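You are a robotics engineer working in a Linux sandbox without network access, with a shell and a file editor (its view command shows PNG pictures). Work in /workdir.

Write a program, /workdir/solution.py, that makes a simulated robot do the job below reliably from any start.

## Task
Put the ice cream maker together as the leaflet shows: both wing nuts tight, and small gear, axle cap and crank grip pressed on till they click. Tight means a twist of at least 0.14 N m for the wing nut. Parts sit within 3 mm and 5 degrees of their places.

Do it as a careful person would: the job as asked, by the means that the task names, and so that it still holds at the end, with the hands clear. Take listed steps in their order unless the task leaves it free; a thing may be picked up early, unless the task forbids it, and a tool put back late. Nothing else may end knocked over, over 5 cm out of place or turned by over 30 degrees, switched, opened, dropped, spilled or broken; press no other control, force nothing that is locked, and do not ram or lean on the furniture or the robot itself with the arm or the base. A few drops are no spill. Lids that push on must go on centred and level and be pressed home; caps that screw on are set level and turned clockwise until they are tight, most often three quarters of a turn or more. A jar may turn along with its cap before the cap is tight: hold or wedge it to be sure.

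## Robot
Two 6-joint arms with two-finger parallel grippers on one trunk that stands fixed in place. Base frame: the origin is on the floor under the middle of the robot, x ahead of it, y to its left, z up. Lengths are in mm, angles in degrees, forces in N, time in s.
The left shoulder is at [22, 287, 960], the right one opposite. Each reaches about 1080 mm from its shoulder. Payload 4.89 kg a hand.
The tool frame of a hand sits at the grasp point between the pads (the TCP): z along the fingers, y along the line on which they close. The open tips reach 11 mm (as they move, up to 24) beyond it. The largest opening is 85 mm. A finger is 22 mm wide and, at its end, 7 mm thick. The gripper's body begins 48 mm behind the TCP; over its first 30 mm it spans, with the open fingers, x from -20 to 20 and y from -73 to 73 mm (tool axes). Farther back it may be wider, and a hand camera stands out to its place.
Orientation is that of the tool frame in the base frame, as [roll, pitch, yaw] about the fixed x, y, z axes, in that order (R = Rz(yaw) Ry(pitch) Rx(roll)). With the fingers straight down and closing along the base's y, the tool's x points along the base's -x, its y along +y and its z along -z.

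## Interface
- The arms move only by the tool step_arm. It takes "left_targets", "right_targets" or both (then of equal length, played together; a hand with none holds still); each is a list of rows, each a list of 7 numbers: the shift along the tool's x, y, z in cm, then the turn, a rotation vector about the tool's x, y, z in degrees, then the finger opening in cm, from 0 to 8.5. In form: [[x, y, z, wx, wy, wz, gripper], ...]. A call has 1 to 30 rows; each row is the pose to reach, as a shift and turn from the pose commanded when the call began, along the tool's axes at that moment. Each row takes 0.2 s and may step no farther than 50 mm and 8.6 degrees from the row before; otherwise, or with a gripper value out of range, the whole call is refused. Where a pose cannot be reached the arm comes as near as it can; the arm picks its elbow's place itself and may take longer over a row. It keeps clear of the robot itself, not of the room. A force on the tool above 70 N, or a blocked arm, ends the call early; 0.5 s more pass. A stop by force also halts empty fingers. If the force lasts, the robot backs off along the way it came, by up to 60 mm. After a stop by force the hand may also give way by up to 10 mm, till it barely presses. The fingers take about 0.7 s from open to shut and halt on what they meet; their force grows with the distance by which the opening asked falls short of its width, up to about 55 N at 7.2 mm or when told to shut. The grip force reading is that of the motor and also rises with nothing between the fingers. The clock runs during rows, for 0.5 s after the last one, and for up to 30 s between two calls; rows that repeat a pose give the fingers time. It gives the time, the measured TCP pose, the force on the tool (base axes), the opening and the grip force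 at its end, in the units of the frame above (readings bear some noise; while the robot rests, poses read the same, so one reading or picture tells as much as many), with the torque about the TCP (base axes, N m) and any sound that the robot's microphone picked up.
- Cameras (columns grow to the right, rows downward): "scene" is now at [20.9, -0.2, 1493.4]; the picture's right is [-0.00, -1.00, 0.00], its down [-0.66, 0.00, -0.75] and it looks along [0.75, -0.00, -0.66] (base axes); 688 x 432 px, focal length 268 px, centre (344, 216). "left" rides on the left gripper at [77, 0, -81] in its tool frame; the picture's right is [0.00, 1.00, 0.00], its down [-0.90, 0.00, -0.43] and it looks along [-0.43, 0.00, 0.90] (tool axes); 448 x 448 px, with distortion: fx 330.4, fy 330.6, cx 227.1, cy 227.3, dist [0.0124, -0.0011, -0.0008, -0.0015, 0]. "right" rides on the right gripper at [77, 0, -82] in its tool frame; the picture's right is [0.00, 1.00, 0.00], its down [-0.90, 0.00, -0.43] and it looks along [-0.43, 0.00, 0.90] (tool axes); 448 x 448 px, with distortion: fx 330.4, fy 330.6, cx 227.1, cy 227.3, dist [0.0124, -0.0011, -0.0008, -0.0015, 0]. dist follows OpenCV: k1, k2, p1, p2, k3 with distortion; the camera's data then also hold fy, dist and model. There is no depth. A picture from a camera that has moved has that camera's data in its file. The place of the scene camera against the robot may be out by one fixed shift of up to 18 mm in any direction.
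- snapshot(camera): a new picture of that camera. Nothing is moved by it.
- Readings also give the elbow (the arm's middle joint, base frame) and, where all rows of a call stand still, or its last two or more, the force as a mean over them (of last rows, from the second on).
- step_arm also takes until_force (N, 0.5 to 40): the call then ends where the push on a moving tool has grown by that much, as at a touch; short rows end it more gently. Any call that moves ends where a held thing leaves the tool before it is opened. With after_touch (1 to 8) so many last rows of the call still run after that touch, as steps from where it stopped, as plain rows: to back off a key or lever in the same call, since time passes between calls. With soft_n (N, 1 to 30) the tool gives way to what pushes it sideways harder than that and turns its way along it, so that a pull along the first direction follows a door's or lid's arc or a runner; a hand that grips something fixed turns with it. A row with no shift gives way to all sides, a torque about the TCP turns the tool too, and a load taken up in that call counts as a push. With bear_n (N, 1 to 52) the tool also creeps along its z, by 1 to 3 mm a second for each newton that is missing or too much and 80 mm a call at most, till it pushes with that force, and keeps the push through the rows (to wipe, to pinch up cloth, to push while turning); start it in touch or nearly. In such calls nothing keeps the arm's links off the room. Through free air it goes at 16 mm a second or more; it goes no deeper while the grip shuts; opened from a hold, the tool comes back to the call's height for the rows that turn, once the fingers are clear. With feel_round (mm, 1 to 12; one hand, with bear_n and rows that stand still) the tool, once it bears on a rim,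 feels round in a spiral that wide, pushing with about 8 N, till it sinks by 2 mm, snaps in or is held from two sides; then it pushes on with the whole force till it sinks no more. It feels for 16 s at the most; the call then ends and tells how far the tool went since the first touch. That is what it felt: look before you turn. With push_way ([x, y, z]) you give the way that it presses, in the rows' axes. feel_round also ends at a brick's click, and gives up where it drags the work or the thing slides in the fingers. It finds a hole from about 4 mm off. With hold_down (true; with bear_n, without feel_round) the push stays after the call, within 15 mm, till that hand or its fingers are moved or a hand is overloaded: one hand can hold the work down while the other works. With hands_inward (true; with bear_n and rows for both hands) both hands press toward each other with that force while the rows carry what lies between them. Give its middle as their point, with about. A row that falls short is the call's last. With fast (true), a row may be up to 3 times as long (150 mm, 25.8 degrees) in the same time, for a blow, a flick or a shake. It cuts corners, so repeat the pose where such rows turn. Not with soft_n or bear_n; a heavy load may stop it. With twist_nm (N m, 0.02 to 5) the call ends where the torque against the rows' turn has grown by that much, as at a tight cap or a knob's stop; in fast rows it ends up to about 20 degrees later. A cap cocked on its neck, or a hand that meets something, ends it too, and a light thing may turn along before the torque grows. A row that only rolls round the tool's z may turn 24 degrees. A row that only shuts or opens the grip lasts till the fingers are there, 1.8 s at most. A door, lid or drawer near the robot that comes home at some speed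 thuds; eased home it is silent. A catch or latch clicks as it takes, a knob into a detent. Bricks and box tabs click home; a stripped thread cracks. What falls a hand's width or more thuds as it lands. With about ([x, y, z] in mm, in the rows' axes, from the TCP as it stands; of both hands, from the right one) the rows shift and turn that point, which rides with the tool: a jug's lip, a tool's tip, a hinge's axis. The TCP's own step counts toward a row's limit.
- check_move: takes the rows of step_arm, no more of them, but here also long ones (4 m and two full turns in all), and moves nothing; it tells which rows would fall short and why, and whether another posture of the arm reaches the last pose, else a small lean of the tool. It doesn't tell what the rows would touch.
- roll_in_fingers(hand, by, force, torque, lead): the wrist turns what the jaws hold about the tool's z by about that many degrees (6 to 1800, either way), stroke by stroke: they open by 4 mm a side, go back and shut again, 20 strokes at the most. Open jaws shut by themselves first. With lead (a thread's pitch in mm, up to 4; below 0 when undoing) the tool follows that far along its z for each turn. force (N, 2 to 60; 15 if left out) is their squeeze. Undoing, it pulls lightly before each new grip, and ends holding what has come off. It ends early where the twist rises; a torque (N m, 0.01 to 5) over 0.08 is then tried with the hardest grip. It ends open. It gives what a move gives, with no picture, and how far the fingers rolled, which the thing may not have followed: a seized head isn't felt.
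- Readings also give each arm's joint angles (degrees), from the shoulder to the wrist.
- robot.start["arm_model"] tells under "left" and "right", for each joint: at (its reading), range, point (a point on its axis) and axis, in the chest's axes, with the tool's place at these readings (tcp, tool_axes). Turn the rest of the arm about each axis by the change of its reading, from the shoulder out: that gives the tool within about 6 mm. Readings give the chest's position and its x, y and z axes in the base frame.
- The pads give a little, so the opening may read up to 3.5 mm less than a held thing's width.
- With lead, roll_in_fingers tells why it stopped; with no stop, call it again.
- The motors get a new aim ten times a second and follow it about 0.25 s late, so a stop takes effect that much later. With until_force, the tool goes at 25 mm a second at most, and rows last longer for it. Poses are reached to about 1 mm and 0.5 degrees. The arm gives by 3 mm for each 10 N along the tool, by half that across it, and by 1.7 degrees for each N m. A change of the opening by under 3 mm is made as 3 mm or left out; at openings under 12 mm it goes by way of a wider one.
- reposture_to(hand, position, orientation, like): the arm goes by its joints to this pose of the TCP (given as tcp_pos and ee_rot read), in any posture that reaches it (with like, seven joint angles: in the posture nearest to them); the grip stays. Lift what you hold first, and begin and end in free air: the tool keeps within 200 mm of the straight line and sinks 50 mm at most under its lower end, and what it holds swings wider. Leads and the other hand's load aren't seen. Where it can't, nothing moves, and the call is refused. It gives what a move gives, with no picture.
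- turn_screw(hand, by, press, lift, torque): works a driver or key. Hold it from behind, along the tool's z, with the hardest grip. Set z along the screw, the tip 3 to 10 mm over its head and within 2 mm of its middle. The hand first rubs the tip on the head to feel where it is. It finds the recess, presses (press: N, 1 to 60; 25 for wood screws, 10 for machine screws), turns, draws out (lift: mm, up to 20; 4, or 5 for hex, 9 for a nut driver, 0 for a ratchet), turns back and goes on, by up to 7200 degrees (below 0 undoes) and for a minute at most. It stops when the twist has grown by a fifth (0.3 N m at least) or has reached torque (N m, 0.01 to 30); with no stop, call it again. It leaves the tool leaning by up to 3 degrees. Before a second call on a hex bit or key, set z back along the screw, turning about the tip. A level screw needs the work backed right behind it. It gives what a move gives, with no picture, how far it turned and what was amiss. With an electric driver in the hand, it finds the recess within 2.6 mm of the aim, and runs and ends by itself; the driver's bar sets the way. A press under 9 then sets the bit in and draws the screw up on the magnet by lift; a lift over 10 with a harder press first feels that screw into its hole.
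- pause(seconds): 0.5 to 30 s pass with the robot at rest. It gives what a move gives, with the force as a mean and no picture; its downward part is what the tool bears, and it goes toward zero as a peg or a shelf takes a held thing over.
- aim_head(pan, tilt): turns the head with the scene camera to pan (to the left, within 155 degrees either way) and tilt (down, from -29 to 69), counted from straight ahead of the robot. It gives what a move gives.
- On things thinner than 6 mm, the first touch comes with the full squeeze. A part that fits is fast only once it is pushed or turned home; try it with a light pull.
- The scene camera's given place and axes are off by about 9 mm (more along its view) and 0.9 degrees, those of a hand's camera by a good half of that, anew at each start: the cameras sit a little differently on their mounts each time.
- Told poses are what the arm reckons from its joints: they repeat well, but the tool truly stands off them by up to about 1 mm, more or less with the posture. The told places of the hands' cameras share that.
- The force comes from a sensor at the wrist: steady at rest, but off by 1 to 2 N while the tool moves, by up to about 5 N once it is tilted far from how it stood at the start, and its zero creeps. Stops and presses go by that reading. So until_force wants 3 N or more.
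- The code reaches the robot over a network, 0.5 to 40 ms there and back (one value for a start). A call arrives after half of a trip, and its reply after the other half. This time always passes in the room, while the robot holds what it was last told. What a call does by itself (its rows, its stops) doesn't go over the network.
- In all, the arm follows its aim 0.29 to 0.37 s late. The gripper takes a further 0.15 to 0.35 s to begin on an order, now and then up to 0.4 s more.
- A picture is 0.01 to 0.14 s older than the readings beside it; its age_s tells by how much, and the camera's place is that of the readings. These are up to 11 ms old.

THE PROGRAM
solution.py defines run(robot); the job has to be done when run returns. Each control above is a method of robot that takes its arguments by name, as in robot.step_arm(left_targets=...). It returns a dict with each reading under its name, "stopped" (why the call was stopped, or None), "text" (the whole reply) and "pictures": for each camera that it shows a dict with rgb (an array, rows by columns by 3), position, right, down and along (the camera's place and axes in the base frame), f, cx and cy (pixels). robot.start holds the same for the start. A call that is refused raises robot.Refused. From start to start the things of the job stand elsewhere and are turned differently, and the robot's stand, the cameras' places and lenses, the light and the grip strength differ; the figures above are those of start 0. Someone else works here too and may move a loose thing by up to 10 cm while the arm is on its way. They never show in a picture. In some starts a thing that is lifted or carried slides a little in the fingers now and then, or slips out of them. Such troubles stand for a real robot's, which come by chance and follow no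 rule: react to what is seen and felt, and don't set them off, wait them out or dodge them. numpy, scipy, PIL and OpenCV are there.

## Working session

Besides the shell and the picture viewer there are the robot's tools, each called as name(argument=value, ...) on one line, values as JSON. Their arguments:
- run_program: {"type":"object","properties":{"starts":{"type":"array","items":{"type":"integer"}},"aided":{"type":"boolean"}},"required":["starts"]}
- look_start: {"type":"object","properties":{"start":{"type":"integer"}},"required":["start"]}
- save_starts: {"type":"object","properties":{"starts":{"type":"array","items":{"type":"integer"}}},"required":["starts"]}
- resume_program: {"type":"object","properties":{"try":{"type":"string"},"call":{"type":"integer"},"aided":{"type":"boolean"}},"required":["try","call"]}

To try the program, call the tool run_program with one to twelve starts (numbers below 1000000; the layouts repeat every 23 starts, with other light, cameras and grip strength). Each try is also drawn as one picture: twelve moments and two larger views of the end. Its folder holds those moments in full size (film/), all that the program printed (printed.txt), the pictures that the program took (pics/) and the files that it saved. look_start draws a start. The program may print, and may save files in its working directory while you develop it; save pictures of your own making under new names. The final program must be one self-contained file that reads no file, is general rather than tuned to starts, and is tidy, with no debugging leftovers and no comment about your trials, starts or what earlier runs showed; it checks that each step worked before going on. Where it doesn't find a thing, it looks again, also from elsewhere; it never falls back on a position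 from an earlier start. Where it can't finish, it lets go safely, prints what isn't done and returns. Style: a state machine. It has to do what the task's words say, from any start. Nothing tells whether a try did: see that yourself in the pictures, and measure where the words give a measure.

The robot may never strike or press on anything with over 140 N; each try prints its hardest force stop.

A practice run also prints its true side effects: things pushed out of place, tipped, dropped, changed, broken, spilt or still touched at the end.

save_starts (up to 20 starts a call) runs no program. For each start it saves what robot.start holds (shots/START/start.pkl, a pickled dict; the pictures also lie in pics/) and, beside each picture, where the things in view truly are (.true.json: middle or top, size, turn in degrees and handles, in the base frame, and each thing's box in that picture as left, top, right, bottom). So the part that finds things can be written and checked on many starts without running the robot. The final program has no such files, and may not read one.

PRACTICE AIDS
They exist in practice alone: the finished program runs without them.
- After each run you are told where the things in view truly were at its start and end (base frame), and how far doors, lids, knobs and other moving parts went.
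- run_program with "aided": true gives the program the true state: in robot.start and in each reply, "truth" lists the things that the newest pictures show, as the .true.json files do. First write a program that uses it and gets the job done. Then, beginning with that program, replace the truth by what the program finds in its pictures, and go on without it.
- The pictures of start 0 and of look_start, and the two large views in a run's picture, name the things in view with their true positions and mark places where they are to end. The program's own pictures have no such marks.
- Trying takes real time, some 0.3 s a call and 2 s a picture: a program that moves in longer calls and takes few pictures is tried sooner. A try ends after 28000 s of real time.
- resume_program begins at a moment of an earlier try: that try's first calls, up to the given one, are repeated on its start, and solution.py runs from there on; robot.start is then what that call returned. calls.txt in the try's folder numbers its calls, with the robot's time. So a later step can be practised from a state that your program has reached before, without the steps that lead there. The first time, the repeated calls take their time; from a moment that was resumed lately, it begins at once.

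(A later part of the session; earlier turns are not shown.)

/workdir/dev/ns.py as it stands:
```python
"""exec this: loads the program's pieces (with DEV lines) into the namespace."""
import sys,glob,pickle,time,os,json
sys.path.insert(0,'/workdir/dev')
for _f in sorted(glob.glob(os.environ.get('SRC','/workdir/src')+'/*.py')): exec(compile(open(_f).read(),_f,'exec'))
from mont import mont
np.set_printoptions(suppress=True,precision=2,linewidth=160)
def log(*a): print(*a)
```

View /tmp/e.png

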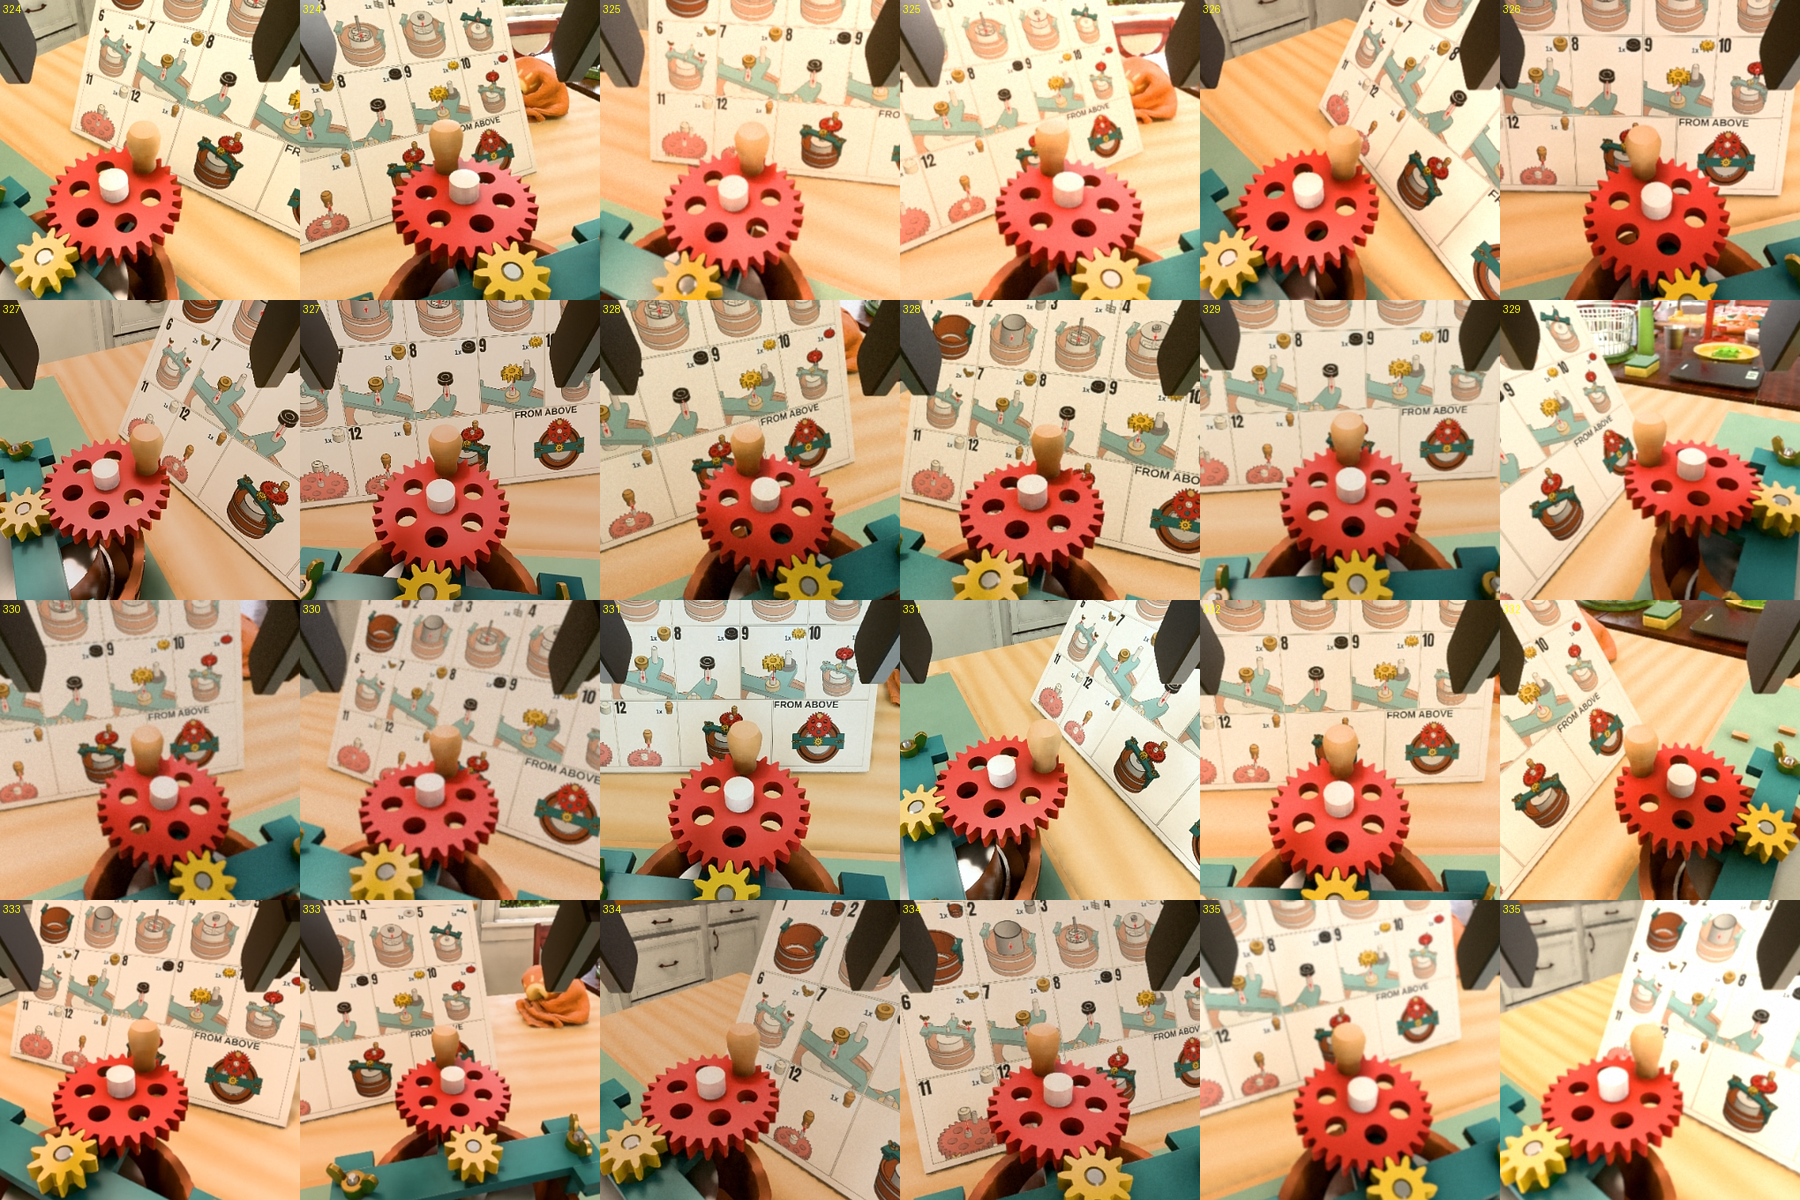

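```bash
cd /workdir && cmp solution.py dev/keep/final_058.py && echo same && ls -d */ | head -30 && ls tries 2>/dev/null | tail -15; cat dev/pics.py
```

```text
same
__pycache__/
dev/
pics/
runs/
shots/
src/
start0/
"""pics.py RUN FROM TO [STEP]: montage of a try's pictures -> /tmp/p.png"""
import sys,glob,os
from PIL import Image, ImageDraw
r=sorted(glob.glob('/workdir/runs/'+sys.argv[1]+'*'))[-1]; S=int(os.environ.get('S',300)); C=int(os.environ.get('C',6))
num=lambda p:int(os.path.basename(p).split('_')[0])
ps=[p for p in sorted(glob.glob(r+'/pics/*.png'),key=num) if int(sys.argv[2])<=num(p)<=int(sys.argv[3])][::int(sys.argv[4]) if len(sys.argv)>4 else 1]
im=Image.new('RGB',(S*C,S*((len(ps)+C-1)//C)))
for k,p in enumerate(ps):
    t=Image.open(p).convert('RGB').rotate(180).resize((S,S),Image.LANCZOS); d=ImageDraw.Draw(t); d.rectangle((0,0,70,14),fill='black'); d.text((3,2),os.path.basename(p)[:-4],fill='yellow')
    im.paste(t,(k%C*S,k//C*S))
im.save('/tmp/p.png'); print(len(ps))
```

```bash
cd /workdir && r=$(ls -d runs/058*327*); echo $r; ls $r; cat $r/printed.txt | head -60; ls $r/pics | wc -l; ls $r/pics | head -150 | tr '\n' ' '; sed -n 1,140p $r/calls.txt | cut -c1-160
```

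```text
runs/058_start327
calls.txt
film
film.png
pics
printed.txt
solution.py
Setback (gear bridge): the part is out of place
Setback (gear bridge): the part is out of place
Setback (gear bridge): the part is out of place
Setback (gear bridge): the part is out of place
Setback (gear bridge): the part is out of place
The left wing nut has borne 0.30 N m.
The right wing nut has borne 0.25 N m.
The ice cream maker is put together.
272
000_left.json 000_left.png 000_right.json 000_right.png 000_scene.json 000_scene.png 003_left.json 003_left.png 006_left.json 006_left.png 008_left.json 008_left.png 010_left.json 010_left.png 013_left.json 013_left.png 015_left.json 015_left.png 018_left.json 018_left.png 022_right.json 022_right.png 024_right.json 024_right.png 027_right.json 027_right.png 029_right.json 029_right.png 031_right.json 031_right.png 034_right.json 034_right.png 036_right.json 036_right.png 040_left.json 040_left.png 043_left.json 043_left.png 045_left.json 045_left.png 053_left.json 053_left.png 056_left.json 056_left.png 062_left.json 062_left.png 065_left.json 065_left.png 067_left.json 067_left.png 070_left.json 070_left.png 072_left.json 072_left.png 082_left.json 082_left.png 084_left.json 084_left.png 087_left.json 087_left.png 093_left.json 093_left.png 095_left.json 095_left.png 097_left.json 097_left.png 100_left.json 100_left.png 102_left.json 102_left.png 109_left.json 109_left.png 116_left.json 116_left.png 119_left.json 119_left.png 122_right.json 122_right.png 124_right.json 124_right.png 127_right.json 127_right.png 135_right.json 135_right.png 144_right.json 144_right.png 146_right.json 146_right.png 148_right.json 148_right.png 156_right.json 156_right.png 165_right.json 165_right.png 167_right.json 167_right.png 169_right.json 169_right.png 177_right.json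 177_right.png 189_right.json 189_right.png 191_right.json 191_right.png 194_right.json 194_right.png 201_right.json 201_right.png 210_right.json 210_right.png 218_right.json 218_right.png 221_right.json 221_right.png 224_right.json 224_right.png 231_right.json 231_right.png 243_right.json 243_right.png 245_right.json 245_right.png 248_right.json 248_right.png 254_right.json 254_right.png 260_right.json 260_right.png 263_right.json 263_right.png 266_left.json 266_left.png 268_left.json 268_left.png 271_left.json 271_left.png 274_left.json 274_left.png 285_left.json 285_left.png 288_left.json 288_left.png 291_left.json 291_left.png 293_left.json 293_left.png 299_left.json 299_left.png 305_left.json 305_left.png 1 2.2 s step_arm
2 4.4 s step_arm
3 4.4 s snapshot
4 6.8 s step_arm
5 6.9 s snapshot
6 9.4 s step_arm
7 9.5 s snapshot
8 11.5 s step_arm
9 11.5 s snapshot
10 13.9 s step_arm
11 14.0 s snapshot
12 17.6 s step_arm
13 17.6 s snapshot
14 20.0 s step_arm
15 20.0 s snapshot
16 22.9 s step_arm
17 26.3 s step_arm
18 26.4 s snapshot
19 28.7 s step_arm
20 28.8 s snapshot
21 31.4 s step_arm
22 31.4 s snapshot
23 33.4 s step_arm
24 33.4 s snapshot
25 35.8 s step_arm
26 35.9 s snapshot
27 39.4 s step_arm
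28 39.5 s snapshot
29 41.9 s step_arm
30 41.9 s snapshot
31 74.2 s step_arm
32 77.6 s step_arm
33 77.6 s snapshot
34 81.0 s step_arm
35 81.1 s snapshot
36 83.5 s step_arm
37 83.6 s snapshot
38 87.0 s step_arm
39 88.7 s step_arm
40 90.2 s step_arm
41 92.1 s step_arm
42 95.4 s step_arm
43 95.4 s snapshot
44 101.2 s step_arm
45 101.3 s snapshot
46 104.0 s step_arm
47 105.5 s step_arm
48 107.2 s step_arm
49 110.1 s step_arm
50 110.2 s snapshot
51 113.2 s step_arm
52 113.2 s snapshot
53 115.9 s step_arm
54 115.9 s snapshot
55 119.3 s step_arm
56 119.3 s snapshot
57 124.1 s step_arm
58 124.2 s snapshot
59 127.6 s step_arm
60 128.7 s step_arm
61 130.2 s step_arm
62 131.7 s step_arm
63 133.8 s step_arm
64 138.1 s step_arm
65 141.0 s step_arm
66 141.1 s snapshot
67 144.7 s step_arm
68 144.8 s snapshot
69 152.4 s step_arm
70 152.5 s snapshot
71 155.8 s step_arm
72 157.3 s step_arm
73 159.2 s step_arm
74 162.9 s step_arm
75 163.0 s snapshot
76 167.0 s step_arm
77 167.0 s snapshot
78 170.8 s step_arm
79 170.8 s snapshot
80 174.2 s step_arm
81 174.2 s snapshot
82 178.6 s step_arm
83 178.6 s snapshot
84 182.0 s step_arm
85 183.7 s step_arm
86 185.2 s step_arm
87 186.3 s step_arm
88 190.2 s step_arm
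89 190.2 s snapshot
90 195.6 s step_arm
91 198.0 s step_arm
92 199.5 s step_arm
93 201.2 s step_arm
94 204.9 s step_arm
95 204.9 s snapshot
96 208.9 s step_arm
97 209.0 s snapshot
98 213.5 s step_arm
99 216.4 s step_arm
100 216.5 s snapshot
101 219.9 s step_arm
102 219.9 s snapshot
103 226.4 s step_arm
104 226.5 s snapshot
105 229.9 s step_arm
106 231.6 s step_arm
107 233.3 s step_arm
108 234.6 s step_arm
109 238.9 s step_arm
110 242.6 s step_arm
111 242.6 s snapshot
112 244.0 s step_arm
113 246.5 s step_arm
114 248.0 s step_arm
115 249.6 s step_arm
116 251.1 s step_arm
117 253.0 s step_arm
118 256.9 s step_arm
119 256.9 s snapshot
120 259.9 s step_arm
121 260.0 s snapshot
122 265.8 s step_arm
123 265.8 s snapshot
124 269.2 s step_arm
125 270.3 s step_arm
126 272.0 s step_arm
127 273.5 s step_arm
128 274.7 s step_arm
129 276.6 s step_arm
130 276.6 s snapshot
131 278.0 s step_arm
132 280.7 s step_arm
133 282.0 s step_arm
134 283.3 s step_arm
135 284.8 s step_arm
136 286.5 s step_arm
137 290.2 s step_arm
138 290.2 s snapshot
139 293.2 s step_arm
140 293.2 s snapshot
```

```bash
cd /workdir && cat src/90_assembly.py
```

```text
# ---------------------------------------------------------------- the state machine

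MOST_SETBACKS = 12  # for each step
TIGHT, FORK_SHUT, FORK_OPEN = 0.24, 17.0, 44.0
MOST_PECKS, MOST_STOPS = 13, 5
BRIDGE_TWISTS = [0, 0.8, -0.8]
MESH_TWISTS = [0, *[side * 1.1 * k for k in range(1, 7) for side in (1, -1)]]


def likeliest(spots, misses):
    """Which of some spots about a hole's supposed middle is likeliest to be over it, after the misses."""
    holes = lattice((4, 4, 0), 0.25)

    def chances(points):
        return 0.9 / (1 + np.linalg.norm(np.reshape(points, (-1, 1, 3))[..., :2] - holes[:, :2], axis=2) ** 6)

    return np.argmax(chances(spots) @ ((1 + dot(holes, holes)) ** -2 * np.prod(1 - chances(misses), axis=0)))


def cheapest(prices, complaint):
    """Which choice has the least price; it is trouble if none is possible."""
    if not np.isfinite(prices).any():
        raise Trouble(complaint)
    return np.argmin(prices)


class Assembly:
    """Each state is a method that returns the next one; trouble of any kind leads to recover."""

    def __init__(self, robot):
        self.robot, self.crew = robot, Crew(robot)
        self.link, self.scene = self.crew.link, None
        self.step, self.thing, self.hop, self.arm = None, None, None, None
        self.sureness, self.spin, self.helper, self.onward = 0.0, 0.0, None, None
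        self.setbacks, self.hops, self.surveys, self.misses, self.given_up = Counter(), Counter(), 0, 0, False

    def run(self):
        state = self.find_table
        while state:
            log('==', state.__name__, self.step and self.step.title, 'call', CALLS[0], 'time', self.link.readings['time'])  #DEV
            try:
                state = state()
            except Exception as trouble:
                log('!! TROUBLE', repr(trouble), '' if isinstance(trouble, Trouble) else __import__('traceback').format_exc())  #DEV
                print(f'Setback ({self.title()}): {trouble}')
                self.setbacks[self.title()] += 1
                self.onward, hopeful = getattr(trouble, 'onward', None), self.tries_left() > -3 and self.crew.sound()
                state = self.report if self.given_up else self.recover if hopeful else self.give_up

    def title(self):
        return self.step.title if self.step else 'survey'

    def tries_left(self):
        return MOST_SETBACKS - self.setbacks[self.title()]

    # ---- finding

    def find_table(self):
        """Finds the board roughly with the head's camera."""
        picture = self.robot.start['pictures']['scene']
        for pan in (0, 25, -25, None):
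            middle, share = spot_board(View(picture, told_pose(picture)))
            if share > 0.45:
                self.scene = self.crew.scene = Scene(frame(middle))
                return self.survey
            if pan is not None:
                self.robot.aim_head(pan=pan, tilt=42)
                picture = self.link.snapshot('scene')
        return self.report

    def overview(self):
        """Pictures of the whole board; the first ones also serve to calibrate the hands' cameras."""
        views = []
        for arm in self.crew.arms:
            self.arm = arm
            some = self.crew.survey(arm, (0, 25, -25)[self.surveys % 3])
            if not self.surveys:
                arm.correction = calibrate(some)
                for view in some:
                    view.pose = told_pose(view.picture) @ arm.correction
            views += some
        self.surveys += 1
        self.scene.refit_board(views)
        return views

    def least_merit(self):
        """A doubtful find of a lost part counts only once a whole search has shown nothing better."""
        return SURE if self.thing and not self.misses else FOUND

    def survey(self):
        """Looks everywhere for the things that are missing."""
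        views, scene = self.overview(), self.scene
        scene.search(views, scene.board[:3, 3], (300, 480), self.least_merit())
        if scene.tub.pose is None or self.step and self.wanted().pose is None:
            self.misses += 1
            raise Trouble('something is missing')
        scene.tub.pose = frame(scene.tub.pose[:3, 3], turn(UP, wrap(heading(scene.tub.pose[:3, 0]), 180)))
        return self.choose

    def get_bearings(self):
        """Finds the board and the machine anew, as a thing may be gone because all was pushed aside."""
        self.scene.refit_machine(self.overview())
        return self.choose

    def undone(self):
        done = [thing.step for thing in self.scene.things if thing.done] if self.scene else []
        return [step for step in STEPS if step not in done]

    def wanted(self):
        """The part for the step; of two, one in place comes first, then one begun with, then one that is found."""
        things = [t for t in self.scene.things if t.kind.name == self.step.name and t.step in (None, self.step)]
        return min(things, key=lambda t: (t.step is None, t is not self.thing, t.pose is None))

    def choose(self):
        """Takes up the first step of the leaflet that is not done."""
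        if self.scene.tub.pose is None:
            return self.survey
        if not self.undone():
            return self.withdraw
        self.step = self.undone()[0]
        self.thing = self.wanted()
        if self.thing.step:
            return self.check
        return self.seek if self.thing.pose is None else self.look

    def seek(self):
        """Looks for a lost part around its last place, from other sides each time, and then everywhere."""
        if self.thing.last_seen is not None:
            spot = np.append(self.thing.last_seen[:2], BOARD_TOP)
            views = self.crew.views_of(spot, 120, 3, best_lean=(22, 46, 10)[self.misses % 3])
            self.scene.search(views, spot, (150, 150), self.least_merit())
        return self.survey if self.wanted().pose is None else self.choose

    def look(self):
        """Finds the part's pose anew from close by."""
        thing = self.thing
        views = self.crew.views_of(thing.middle, thing.shape.radius, 2 + (len(thing.kind.rests) > 1), thing)
        self.scene.prepare(views, thing)
        fits = [one for ground in self.scene.grounds(thing) for one in (
            match(thing.kind, thing.middle, views, ground), settle_on(thing.kind, thing.pose, views, ground))]
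        score, pose = max(fits, key=first)
        log('look', score, show(pose)); note('look', views, [(thing.shape, pose)]); truth(thing)  #DEV
        self.sureness = agreement(thing.shape, pose, views)
        if score < FOUND or self.sureness < (GLIMPSED if self.step.name in FAINT else SEEN):
            self.scene.doubt(thing)
            raise Trouble('the part is not where it was', self.get_bearings)
        if self.step.name == 'can' and tilt_of(pose) > 60 and mouth_signs(pose, views) < 0:
            pose = turned_over(thing.shape, pose)
            log('turned over', mouth_signs(pose, views))  #DEV
        thing.pose, thing.last_seen, self.misses = pose, None, 0
        return self.plan

    # ---- taking and leaving

    def rest(self):
        """How high the part's foot rests in the machine before it is fastened."""
        return self.step.seat[2] + self.step.proud

    def seat(self):
        """Where the part's foot belongs; the place of the crank grip turns with the wheel."""
        pose = self.scene.tub.pose @ frame(self.step.seat)
        if self.step.name == 'grip':
            pose[:2, 3] = apply(self.scene.built('wheel').pose, (PIN_X, 0, 10))[:2]
        return pose

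    def goals(self):
        """The poses in which the part may rest there."""
        return np.array([self.seat() @ frame(UP * self.step.proud, turn(UP, spin)) for spin in self.spins()])

    def spins(self):
        return range(0, 360, self.step.name != 'nut' and self.thing.kind.period or 15)

    def headroom(self):
        """How high over that rest the part is brought: just over its first gate, but clear of the studs."""
        return max(HOVER, self.step.gates[0][1] + 8) - self.rest()

    def plan(self):
        self.hop = plan_hop(self.crew.space(self.thing), self.crew.arms, self.thing, self.goals(), self.headroom() + 15)
        self.hops[self.step.title] += 1
        log('plan', describe(self.thing), self.hop.price, self.hop.arm.name, 'w', self.hop.width, 'lean', tilt_of(self.hop.start @ self.hop.grasp @ frame(rotation=UPSIDE_DOWN)), 'to', self.hop.landing and show(self.hop.landing[0]))  #DEV
        if not np.isfinite(self.hop.price) or self.hops[self.step.title] > 2 * MOST_SETBACKS:
            self.scene.doubt(self.thing)
            raise Trouble('no grasp suits the part')
        self.arm, self.thing.pose = self.hop.arm, self.hop.start
        return self.pick

    def pick(self):
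        arm, thing, hop = self.arm, self.thing, self.hop
        self.crew.travel(arm, backed(thing.pose @ hop.grasp, READY), hop.width + SPARE)
        view = arm.photograph()
        self.scene.prepare([view], thing)
        score, pose = track(thing.shape, thing.pose, [view], (2, 2, 0.15, 0.7, 0.7, 2), lattice((8, 8, 0), 1))
        log('ready', score, 'of', self.sureness, show(inverse(thing.pose) @ pose)); note('ready', [view], [(thing.shape, pose)]); truth(thing)  #DEV
        if score < 0.5 * self.sureness:
            raise Trouble('the part has moved')
        thing.pose, tool = pose, pose @ hop.grasp
        thing.failed_grasps.append(tool)
        if max(gap(arm.aim, backed(tool, READY))) > 2:
            arm.move(backed(tool, READY))
        if arm.creep(tool, 5, 4.5) > 3:
            raise Trouble('the fingers met something')
        if not self.link.readings['stopped']:
            arm.settle(tool)
        arm.grip(0)
        held = inverse(arm.pose) @ thing.pose
        jaws = held @ hop.grasp
        held = shifted(turned(held, swing(jaws[:3, 1], (0, 1, 0)), jaws[:3, 3]), (0, -jaws[1, 3], 0))
        thing.pose, thing.held, self.link.sounds = None, held, []
        self.make_sure_of_load()
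        if arm.shift(UP * 14, 5, until_force=15):
            raise Trouble('the part is caught')
        self.make_sure_of_load()
        return self.set_down if hop.landing else self.line_up

    def holding(self):
        return 0.4 * self.hop.width < self.arm.width < self.hop.width + 6

    def make_sure_of_load(self):
        if not self.holding():
            raise Trouble('the part is not in the hand')

    def let_go(self):
        """Opens the hand and draws it back; the part stays where it is."""
        arm, thing = self.arm, self.thing
        thing.pose, thing.held = arm.pose @ thing.held, None
        arm.grip(max(self.hop.width, arm.width) + SPARE)
        arm.move(arm.in_reach(backed(arm.aim, READY)), 15)

    def spare_landings(self, space):
        """Where the part may be left after trouble; last comes its old place, unless that holds it upright."""
        start = self.hop.start
        lay_free = apply(start, self.thing.shape.vertices)[:, 2].max() < BOARD_TOP + 85
        return [*landings(space, self.thing.kind, start[:3, :3], anyhow=True), *[(start, start)] * int(lay_free)]

    def set_down(self):
        """Leaves the part on the mat, where a better grasp can be had; with no room there it is built in as it is."""
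        arm, thing, hop, space = self.arm, self.thing, self.hop, self.crew.space()
        ways = [hop.landing] if hop.landing else self.spare_landings(space)
        poses = np.reshape([alike(way[0], thing.kind.period) for way in ways], (-1, 4, 4))
        grasp = hop.grasp if hop.landing else inverse(thing.held)
        prices = tool_prices(space, [arm], poses @ grasp, hop.width, 'leave')[0]
        if not np.isfinite(prices).any():
            return self.line_up
        best = np.argmin(prices + 3 * (np.linalg.norm((poses - hop.start)[:, :3, 3], axis=1) < 1))
        tool = poses[best] @ inverse(thing.held)
        self.crew.travel(arm, shifted(tool, UP * 22))
        self.make_sure_of_load()
        arm.creep(shifted(tool, UP * -3), 2.5, 4)
        log('set down', show(arm.pose @ thing.held))  #DEV
        self.let_go()
        thing.pose = ways[best * len(ways) // len(poses)][1]
        return self.choose if self.tries_left() > 0 else self.withdraw

    # ---- building in

    def sight(self, base):
        """Refits the part in the hand, the machine and the part of it that comes next from a new picture."""
        self.make_sure_of_load()
        view = self.arm.photograph()
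        if self.scene.refit_held(self.thing, view) < GLIMPSED and self.step.name not in FAINT:
            raise Trouble('the part sits badly in the hand')
        self.scene.refit_machine([view])
        if base is not self.scene.tub:
            self.scene.refit_part(base, [view])

    def line_up(self):
        """Holds the part over its place, turned as suits the arm best."""
        for again in range(3):
            tools = self.goals() @ inverse(self.thing.held)
            prices = tool_prices(self.crew.space(), [self.arm], tools, self.hop.width, 'build', self.headroom())[0]
            prices += [gap(tool, self.arm.pose)[1] / (30 if again else 300) for tool in tools]
            best = cheapest(prices, 'this grasp does not suit the machine')
            self.spin, hover = self.spins()[best], shifted(tools[best], UP * self.headroom())
            if again and max(gap(self.arm.pose, hover)) < 5:
                break
            self.crew.travel(self.arm, hover)
            self.sight(self.scene.built(self.step.gates[0][0]))
        return self.insert

    def foot(self):
        """The height of the foot of the part in the hand over the tub's."""
        return (self.arm.pose @ self.thing.held - self.scene.tub.pose)[2, 3]

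    def centred(self, base, height, twist=0):
        """The pose of the part with its foot at a height, centred on a part of the machine."""
        tub, spin = self.scene.tub.pose, self.spin + twist
        if self.step.name == 'wheel':
            spin -= wrap(heading(self.scene.built('gear').pose[:3, 0]) - heading(tub[:3, 0]), 36) * 10 / 28
        if base.kind.name == 'gear':
            spot = (self.arm.pose @ self.thing.held)[:3, 3]
        else:
            spot = apply(base.pose, np.subtract((*self.step.seat[:2], height), base.step.seat if base.step else 0))
        return frame((*spot[:2], tub[2, 3] + height), tub[:3, :3] @ turn(UP, spin))

    def pass_gate(self, base, height, floor):
        """Lowers the part through a gate; where it lands on a rim, it tries the spots around."""
        arm, thing, misses, meshing = self.arm, self.thing, [], base.kind.name == 'gear'
        through, bottom = height - min(7.5, 0.52 * (height - floor)), floor - 4 * (floor < self.rest() + 1)
        twists = MESH_TWISTS if meshing else BRIDGE_TWISTS if self.step.name == 'bridge' else [0]
        if self.foot() > height + 14:
            if arm.creep(self.centred(base, height + 7) @ inverse(thing.held), 5, 5) > 4:
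                raise Trouble('the part met something on its way down')
            self.sight(base)
        elif self.step.name == 'dasher':
            self.sight(base)
        for attempt, twist in zip(range(MOST_PECKS), itertools.cycle(twists)):
            if self.foot() < through:
                return
            if attempt in (2, 6) and not meshing:
                arm.shift(UP * 4, 4)
                self.sight(base)
            goal = self.centred(base, max(self.foot(), height + 2.5), twist)
            if gap(goal, arm.pose @ thing.held)[1] > (1 if len(twists) == 1 else 0.45):
                arm.move(goal @ inverse(thing.held))
            off = (arm.pose @ thing.held - goal)[:3, 3]
            steps = lattice((3, 3, 0), 1) * (not meshing) - off.round() * (1, 1, 0)
            tried = [(tool @ thing.held - goal)[:3, 3] for tool, other in misses if other == twist]
            arm.peck(steps[likeliest(off + steps, tried)], max(-off[2].round(), 0), self.foot() - bottom, 4)
            log('peck', attempt, 'off', (arm.pose @ thing.held - goal)[:2, 3], 'foot', self.foot(), 'gate', height)  #DEV
            self.make_sure_of_load()
            misses.append((arm.pose, twist))
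            if self.foot() > through and not meshing:
                arm.shift(UP * (through - 2 - self.foot()), 1.5, until_force=10)
                log('  push', (arm.pose @ thing.held - goal)[:2, 3], 'foot', self.foot())  #DEV
        if self.foot() > through:
            raise Trouble('the part finds no way in')

    def insert(self):
        gates, rest = self.step.gates, self.rest()
        for (name, height), floor in zip(gates, [height + 6 for _, height in gates[1:]] + [rest]):
            self.pass_gate(self.scene.built(name), height, floor)
        if self.foot() > rest + 1.5 or not self.link.readings['stopped']:
            self.arm.shift(UP * (rest - 8 - self.foot()), 2, until_force=6)
        log('seated', self.foot(), 'of', rest)  #DEV
        self.make_sure_of_load()
        self.let_go()
        self.note_in_place(self.thing.pose)
        return self.check

    def note_in_place(self, pose):
        self.thing.pose = upright(frame((*pose[:2, 3], self.scene.tub.pose[2, 3] + self.rest()), pose[:3, :3]))
        self.thing.step, self.thing.last_seen, self.thing.failed_grasps = self.step, None, []

    # ---- fastening

    def steady(self):
        """Has the hand that is farther from the nut hold the bridge's other end, lest the tub turn along."""
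        side, pose = -np.sign(self.step.seat[1]), self.scene.built('bridge').pose
        helper = self.arm = self.crew.arms[int(side < 0)]
        tools = pose @ frame(rotation=turn(UP, 90 - 90 * side)) @ BRIDGE_END.poses
        prices = tool_prices(self.crew.space(), [helper], tools, BRIDGE_END.width + 8, 'take')[0] + BRIDGE_END.prices
        tool = tools[cheapest(prices, 'no hand gets there')]
        log('steady', helper.name, 'price', prices.min(), show(inverse(self.scene.tub.pose) @ tool))  #DEV
        self.crew.travel(helper, backed(tool, READY), BRIDGE_END.width + SPARE)
        self.helper = helper
        if helper.creep(tool, 5, 4.5) > 3:
            raise Trouble('the fingers met something')
        helper.settle(tool)
        helper.grip(BRIDGE_END.width - 5)
        if helper.width < BRIDGE_END.width - 4:
            raise Trouble('the bridge is not in the hand')
        helper.grip(helper.width - 0.5)
        self.arm = self.crew.other(helper)
        return self.screw

    def release_bridge(self):
        helper, self.helper = self.helper, None
        if helper:
            helper.grip(BRIDGE_END.width + SPARE)
            helper.move(helper.in_reach(backed(helper.aim, READY)), 15)

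    def fork_point(self):
        return apply(self.scene.built('bridge').pose, (*self.step.seat[:2], 15))

    def screw(self):
        """Turns the nut down by half turns: with the fingers as a loose fork about its wings, at last in a grip."""
        arm, nut = self.arm, self.thing
        forks = np.array([backed(frame(rotation=tool_axes(heading(self.fork_point() - arm.base), lean)), 22)
                          for lean in range(17)])
        fork = forks[np.argmin(np.minimum(arm.strain(frame(self.fork_point()) @ forks), 99) + 80 * forks[:, 2, 2])]
        start = (heading(nut.pose[:3, 0] @ fork[:3, :3]) + 125) % 180 - 125

        def over_wings(height):
            return arm.in_reach(frame(self.fork_point() + UP * height) @ fork @ frame(rotation=turn(UP, start)))

        def rolled():
            return heading(arm.pose[:3, 0] @ fork[:3, :3])

        self.crew.go(arm, over_wings(35), FORK_OPEN)
        view = arm.photograph()
        self.scene.refit_machine([view])
        self.scene.refit_part(self.scene.built('bridge'), [view])
        arm.move(over_wings(22), rest=0)
        if arm.creep(over_wings(0), 4, 5) > 3:
            raise Trouble('the fingers met something')
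        arm.settle(over_wings(0))
        loose_strokes, twist, stops = min(2 * (nut.pose[2, 3] - self.seat()[2, 3]) - 3, 10), 0, 0
        log('screw lean', tilt_of(fork @ frame(rotation=UPSIDE_DOWN)), 'loose', loose_strokes)  #DEV
        for stroke in range(17):
            slack = arm.reading('ft_torque')[2]
            arm.opening, pace, end = (FORK_SHUT, 23.9, 95) if stroke < loose_strokes else (0, 9.5, 85)
            while rolled() < end - 5 and not twist and stops < 8 * MOST_STOPS:
                if not arm.roll(end - rolled(), pace, twist_nm=0.1):
                    break
                twist, stops = self.tighten(slack), stops + 1
            log('stroke', stroke, 'angle', rolled(), 'twist', twist)  #DEV
            arm.opening = FORK_OPEN
            if twist:
                break
            arm.roll(-95 - end, 23.9)
        nut.fast = twist > TIGHT and stops <= MOST_STOPS
        print(f'The {self.step.title} has borne {twist:.2f} N m.')
        arm.grip(FORK_OPEN)
        arm.shift(UP * 35, 15)
        self.release_bridge()
        if not nut.fast:
            raise Trouble('the nut ran stiffly, so its twist tells nothing' if twist else 'the nut is not tight')
        return self.check

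    def tighten(self, slack):
        """Turns on in small steps and gives the twist that the nut has borne, or 0 if it still runs freely."""
        self.arm.opening = 0
        for step in range(13):
            self.arm.roll(3.5, 4)
            twist = self.arm.reading('ft_torque')[2] - slack
            if twist > TIGHT:
                return twist
            if step > 5 and twist < 0.085:
                break
        return 0

    def press(self):
        """Presses on the part's top with the edge of the fingers, harder and harder, till it clicks."""
        thing, opening = self.thing, 14.0 * (self.step.name == 'gear')
        top = apply(thing.pose, (0, 0, thing.shape.vertices[:, 2].max()))
        edges = [frame(-axes @ (9.5 * np.sign(lean), 0, fingertip(opening)), axes)
                 for lean in range(-52, 53, 8) if abs(lean) > 8 for axes in [tool_axes(way, lean) for way in ROUND]]
        tools = frame(top + UP * 2) @ np.array(edges)
        prices = tool_prices(self.crew.space(thing), self.crew.arms, tools, opening - SPARE, 'take')
        prices += [[gap(tool, arm.pose)[1] / 200 + (arm is not self.arm) for tool in tools] for arm in self.crew.arms]
        hand, best = np.unravel_index(cheapest(prices, 'no hand gets there'), prices.shape)
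        touch, arm = shifted(edges[best], top), self.crew.arms[hand]
        self.arm = arm
        self.crew.travel(arm, shifted(touch, UP * 30), opening)
        arm.move(shifted(touch, UP * 8))
        slack = arm.reading('wrist_force')
        arm.move(shifted(touch, UP * -4), 1.5, until_force=3.5)
        for force in np.linspace(0, self.step.press, 11)[1:]:
            if self.link.heard('snap') or (touch - arm.pose)[2, 3] > self.step.proud + 5:
                break
            arm.bear(self.thrust() * force - (arm.reading('wrist_force') - slack))
        arm.shift(UP * 50, 15)
        if self.link.heard('snap'):
            return self.check
        if self.step.name == 'gear' and thing.fallen:
            thing.pose, thing.step = turned_over(thing.shape, thing.pose), None
            raise Trouble('the gear did not click; it looks alike from both sides and may be upside down', self.plan)
        raise Trouble('the part did not click')

    def thrust(self):
        """The way a pressed part pushes back; the grip is pressed toward the axle lest it lever the cap off."""
        if self.step.name != 'grip':
            return UP
        return UP + 0.35 * self.scene.built('wheel').pose[:3, 0]

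    # ---- checking

    def heed_sounds(self):
        """A click tells that the part is fast, and a pop that the axle cap is no longer."""
        if self.step.press and self.link.heard('snap'):
            self.thing.fast = True
        if self.link.heard('pop') and self.step.name == 'grip':
            cap = self.scene.built('cap')
            cap.fast = cap.done = False
        self.link.sounds = []

    def find_in_machine(self, views):
        """The agreement and the pose of the part at its seat, where it may also sit high or cocked."""
        shape, seat = self.thing.shape, frame(self.seat()[:3, 3], upright(self.thing.pose)[:3, :3])
        turns = set(np.linspace(-0.5, 0.5, 13)[1:] * (self.thing.kind.period % 360))
        self.scene.prepare(views, self.thing)
        score, pose = track(shape, seat, views, (1, 1, 0.5, 1, 1, 3), lattice((3, 3, 6), 1) + UP * 6,
                            spun(seat, UP, turns, seat[:3, 3]))
        if score < 0.4 and not self.thing.fast:
            angles = np.arange(1, 4) * min(15, 300 / shape.radius)
            cocked = [one for axis in circle(1, 8) for one in spun(seat, (*axis, 0), angles, apply(seat, shape.middle))]
            cocked += leanings(seat) if self.step.name == 'dasher' else []
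            score, pose = track(shape, pose, views, (1, 1, 1, 1, 1, 3), lattice((6, 6, 6), 1.5) + UP * 6, cocked,
                                (0.1, 0.1))
        return score, pose

    def check(self):
        """Looks whether the part sits where it should, and has it fastened if it is not fast yet."""
        thing, step = self.thing, self.step
        self.heed_sounds()
        views = self.crew.views_of(thing.middle, thing.shape.radius, 2, thing, arm=self.arm, best_lean=46)
        if not self.scene.refit_machine(views):
            raise Trouble('the machine is not where it was', self.get_bearings)
        score, pose = self.find_in_machine(views)
        off = (pose - self.seat())[:3, 3]
        log('check', score, 'off', off, 'tilt', tilt_of(pose), 'yaw', heading(pose[:3, 0])); note('check', views, [(thing.shape, pose)]); truth(thing)  #DEV
        if score > SEEN:
            thing.pose = pose
        if thing.fast and step.name == 'nut' and score > SEEN and off[2] > 4:
            thing.fast = False
            raise Trouble('the nut sticks above its seat')
        if thing.fast:
            thing.done = True
            return self.choose
        if score < SEEN:
            thing.lose(self.seat()[:3, 3])
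            raise Trouble('the part is not in the machine')
        if np.hypot(*off[:2]) > 3 or off[2] > step.proud + 2.5 or tilt_of(pose) > 5:
            thing.step, self.sureness = None, score
            raise Trouble('the part is out of place', self.plan)
        if step.name == 'bridge':
            thing.pose = self.scene.tub.pose @ BRIDGE_SEAT
        thing.done = not step.proud
        return self.choose if thing.done else self.press if step.press else self.steady

    # ---- trouble and the end

    def among_things(self):
        return self.arm is not None and self.arm.pose[2, 3] < BOARD_TOP + 230

    def recover(self):
        """Gets the hand clear and starts the step again; its part is set down, unless the machine holds it safely."""
        arm, thing, onward = self.arm, self.thing, self.onward or self.choose
        self.release_bridge()
        if thing and thing.held is not None:
            pose, self.hop = arm.pose @ thing.held, self.hop._replace(landing=None)
            in_machine = np.hypot(*(pose - self.seat())[:2, 3]) < 12
            if not self.holding():
                thing.lose(apply(pose, thing.shape.middle))
                arm.grip(max(self.hop.width, arm.width) + SPARE)
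            elif in_machine and self.foot() < (self.step.gates[0][1] - 6 if self.rest() > 55 else 55):
                self.let_go()
            elif self.among_things() and arm.shift(UP * 35, 5, until_force=15):
                self.let_go()
            else:
                return self.set_down
            if in_machine:
                self.note_in_place(pose)
                onward = self.check
        if self.among_things():
            arm.move(arm.in_reach(backed(arm.pose, 40)), 10, until_force=15)
        return onward if self.tries_left() > 0 else self.withdraw

    def give_up(self):
        """When even recovering fails: lowers what the hand holds till it rests on something, and lets go."""
        self.given_up = True
        self.release_bridge()
        if self.thing and self.thing.held is not None:
            self.arm.shift(UP * (BOARD_TOP - self.arm.pose[2, 3]), 5, until_force=5)
            self.let_go()
        return self.withdraw

    def withdraw(self):
        self.crew.park(*self.crew.arms)
        return self.report

    def report(self):
        undone = ', '.join(step.title for step in self.undone())
        print(f'Not done: {undone}.' if undone else 'The ice cream maker is put together.')
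        return None


def run(robot):
    Assembly(robot).run()
```

```bash
cd /workdir && S=330 C=6 python3 dev/pics.py 058_start327 109 200; cat dev/clean.py
```

```text
18
"""exec: views from a clean run's pictures. load(RUN) -> (scene, {number: view})"""
exec(open('/workdir/dev/ns.py').read())
def load(name):
    run=sorted(glob.glob('/workdir/runs/%s*'%name))[-1]; st=pickle.load(open('/workdir/shots/0/start.pkl','rb'))
    class R: start=st
    L=Link(R); arms={h:Arm(L,h) for h in('left','right')}; V={}
    for f in sorted(glob.glob(run+'/pics/*.png')):
        n,h=os.path.basename(f)[:-4].split('_')
        if int(n)==0 or h=='scene': continue
        pic=dict(json.load(open(f[:-4]+'.json')),rgb=cv2.imread(f)[...,::-1],hand=h); tool=told_pose(pic)@inverse(arms[h].mount)
        V[int(n)]=View(pic,told_pose(pic),tool,[(fingers(85),tool)])
    for h in arms:
        own=[V[n] for n in sorted(V) if V[n].picture['hand']==h]; c=calibrate(own[:7])
        for v in own: v.pose=v.pose@c
    pic=dict(json.load(open(run+'/pics/000_scene.json')),rgb=cv2.imread(run+'/pics/000_scene.png')[...,::-1])
    scene=Scene(frame(spot_board(View(pic,told_pose(pic)))[0])); first14=[V[n] for n in sorted(V)[:14]]
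    scene.refit_board(first14); scene.search(first14,scene.board[:3,3],(300,480),FOUND)
    return scene,V
def note(*a): pass
```

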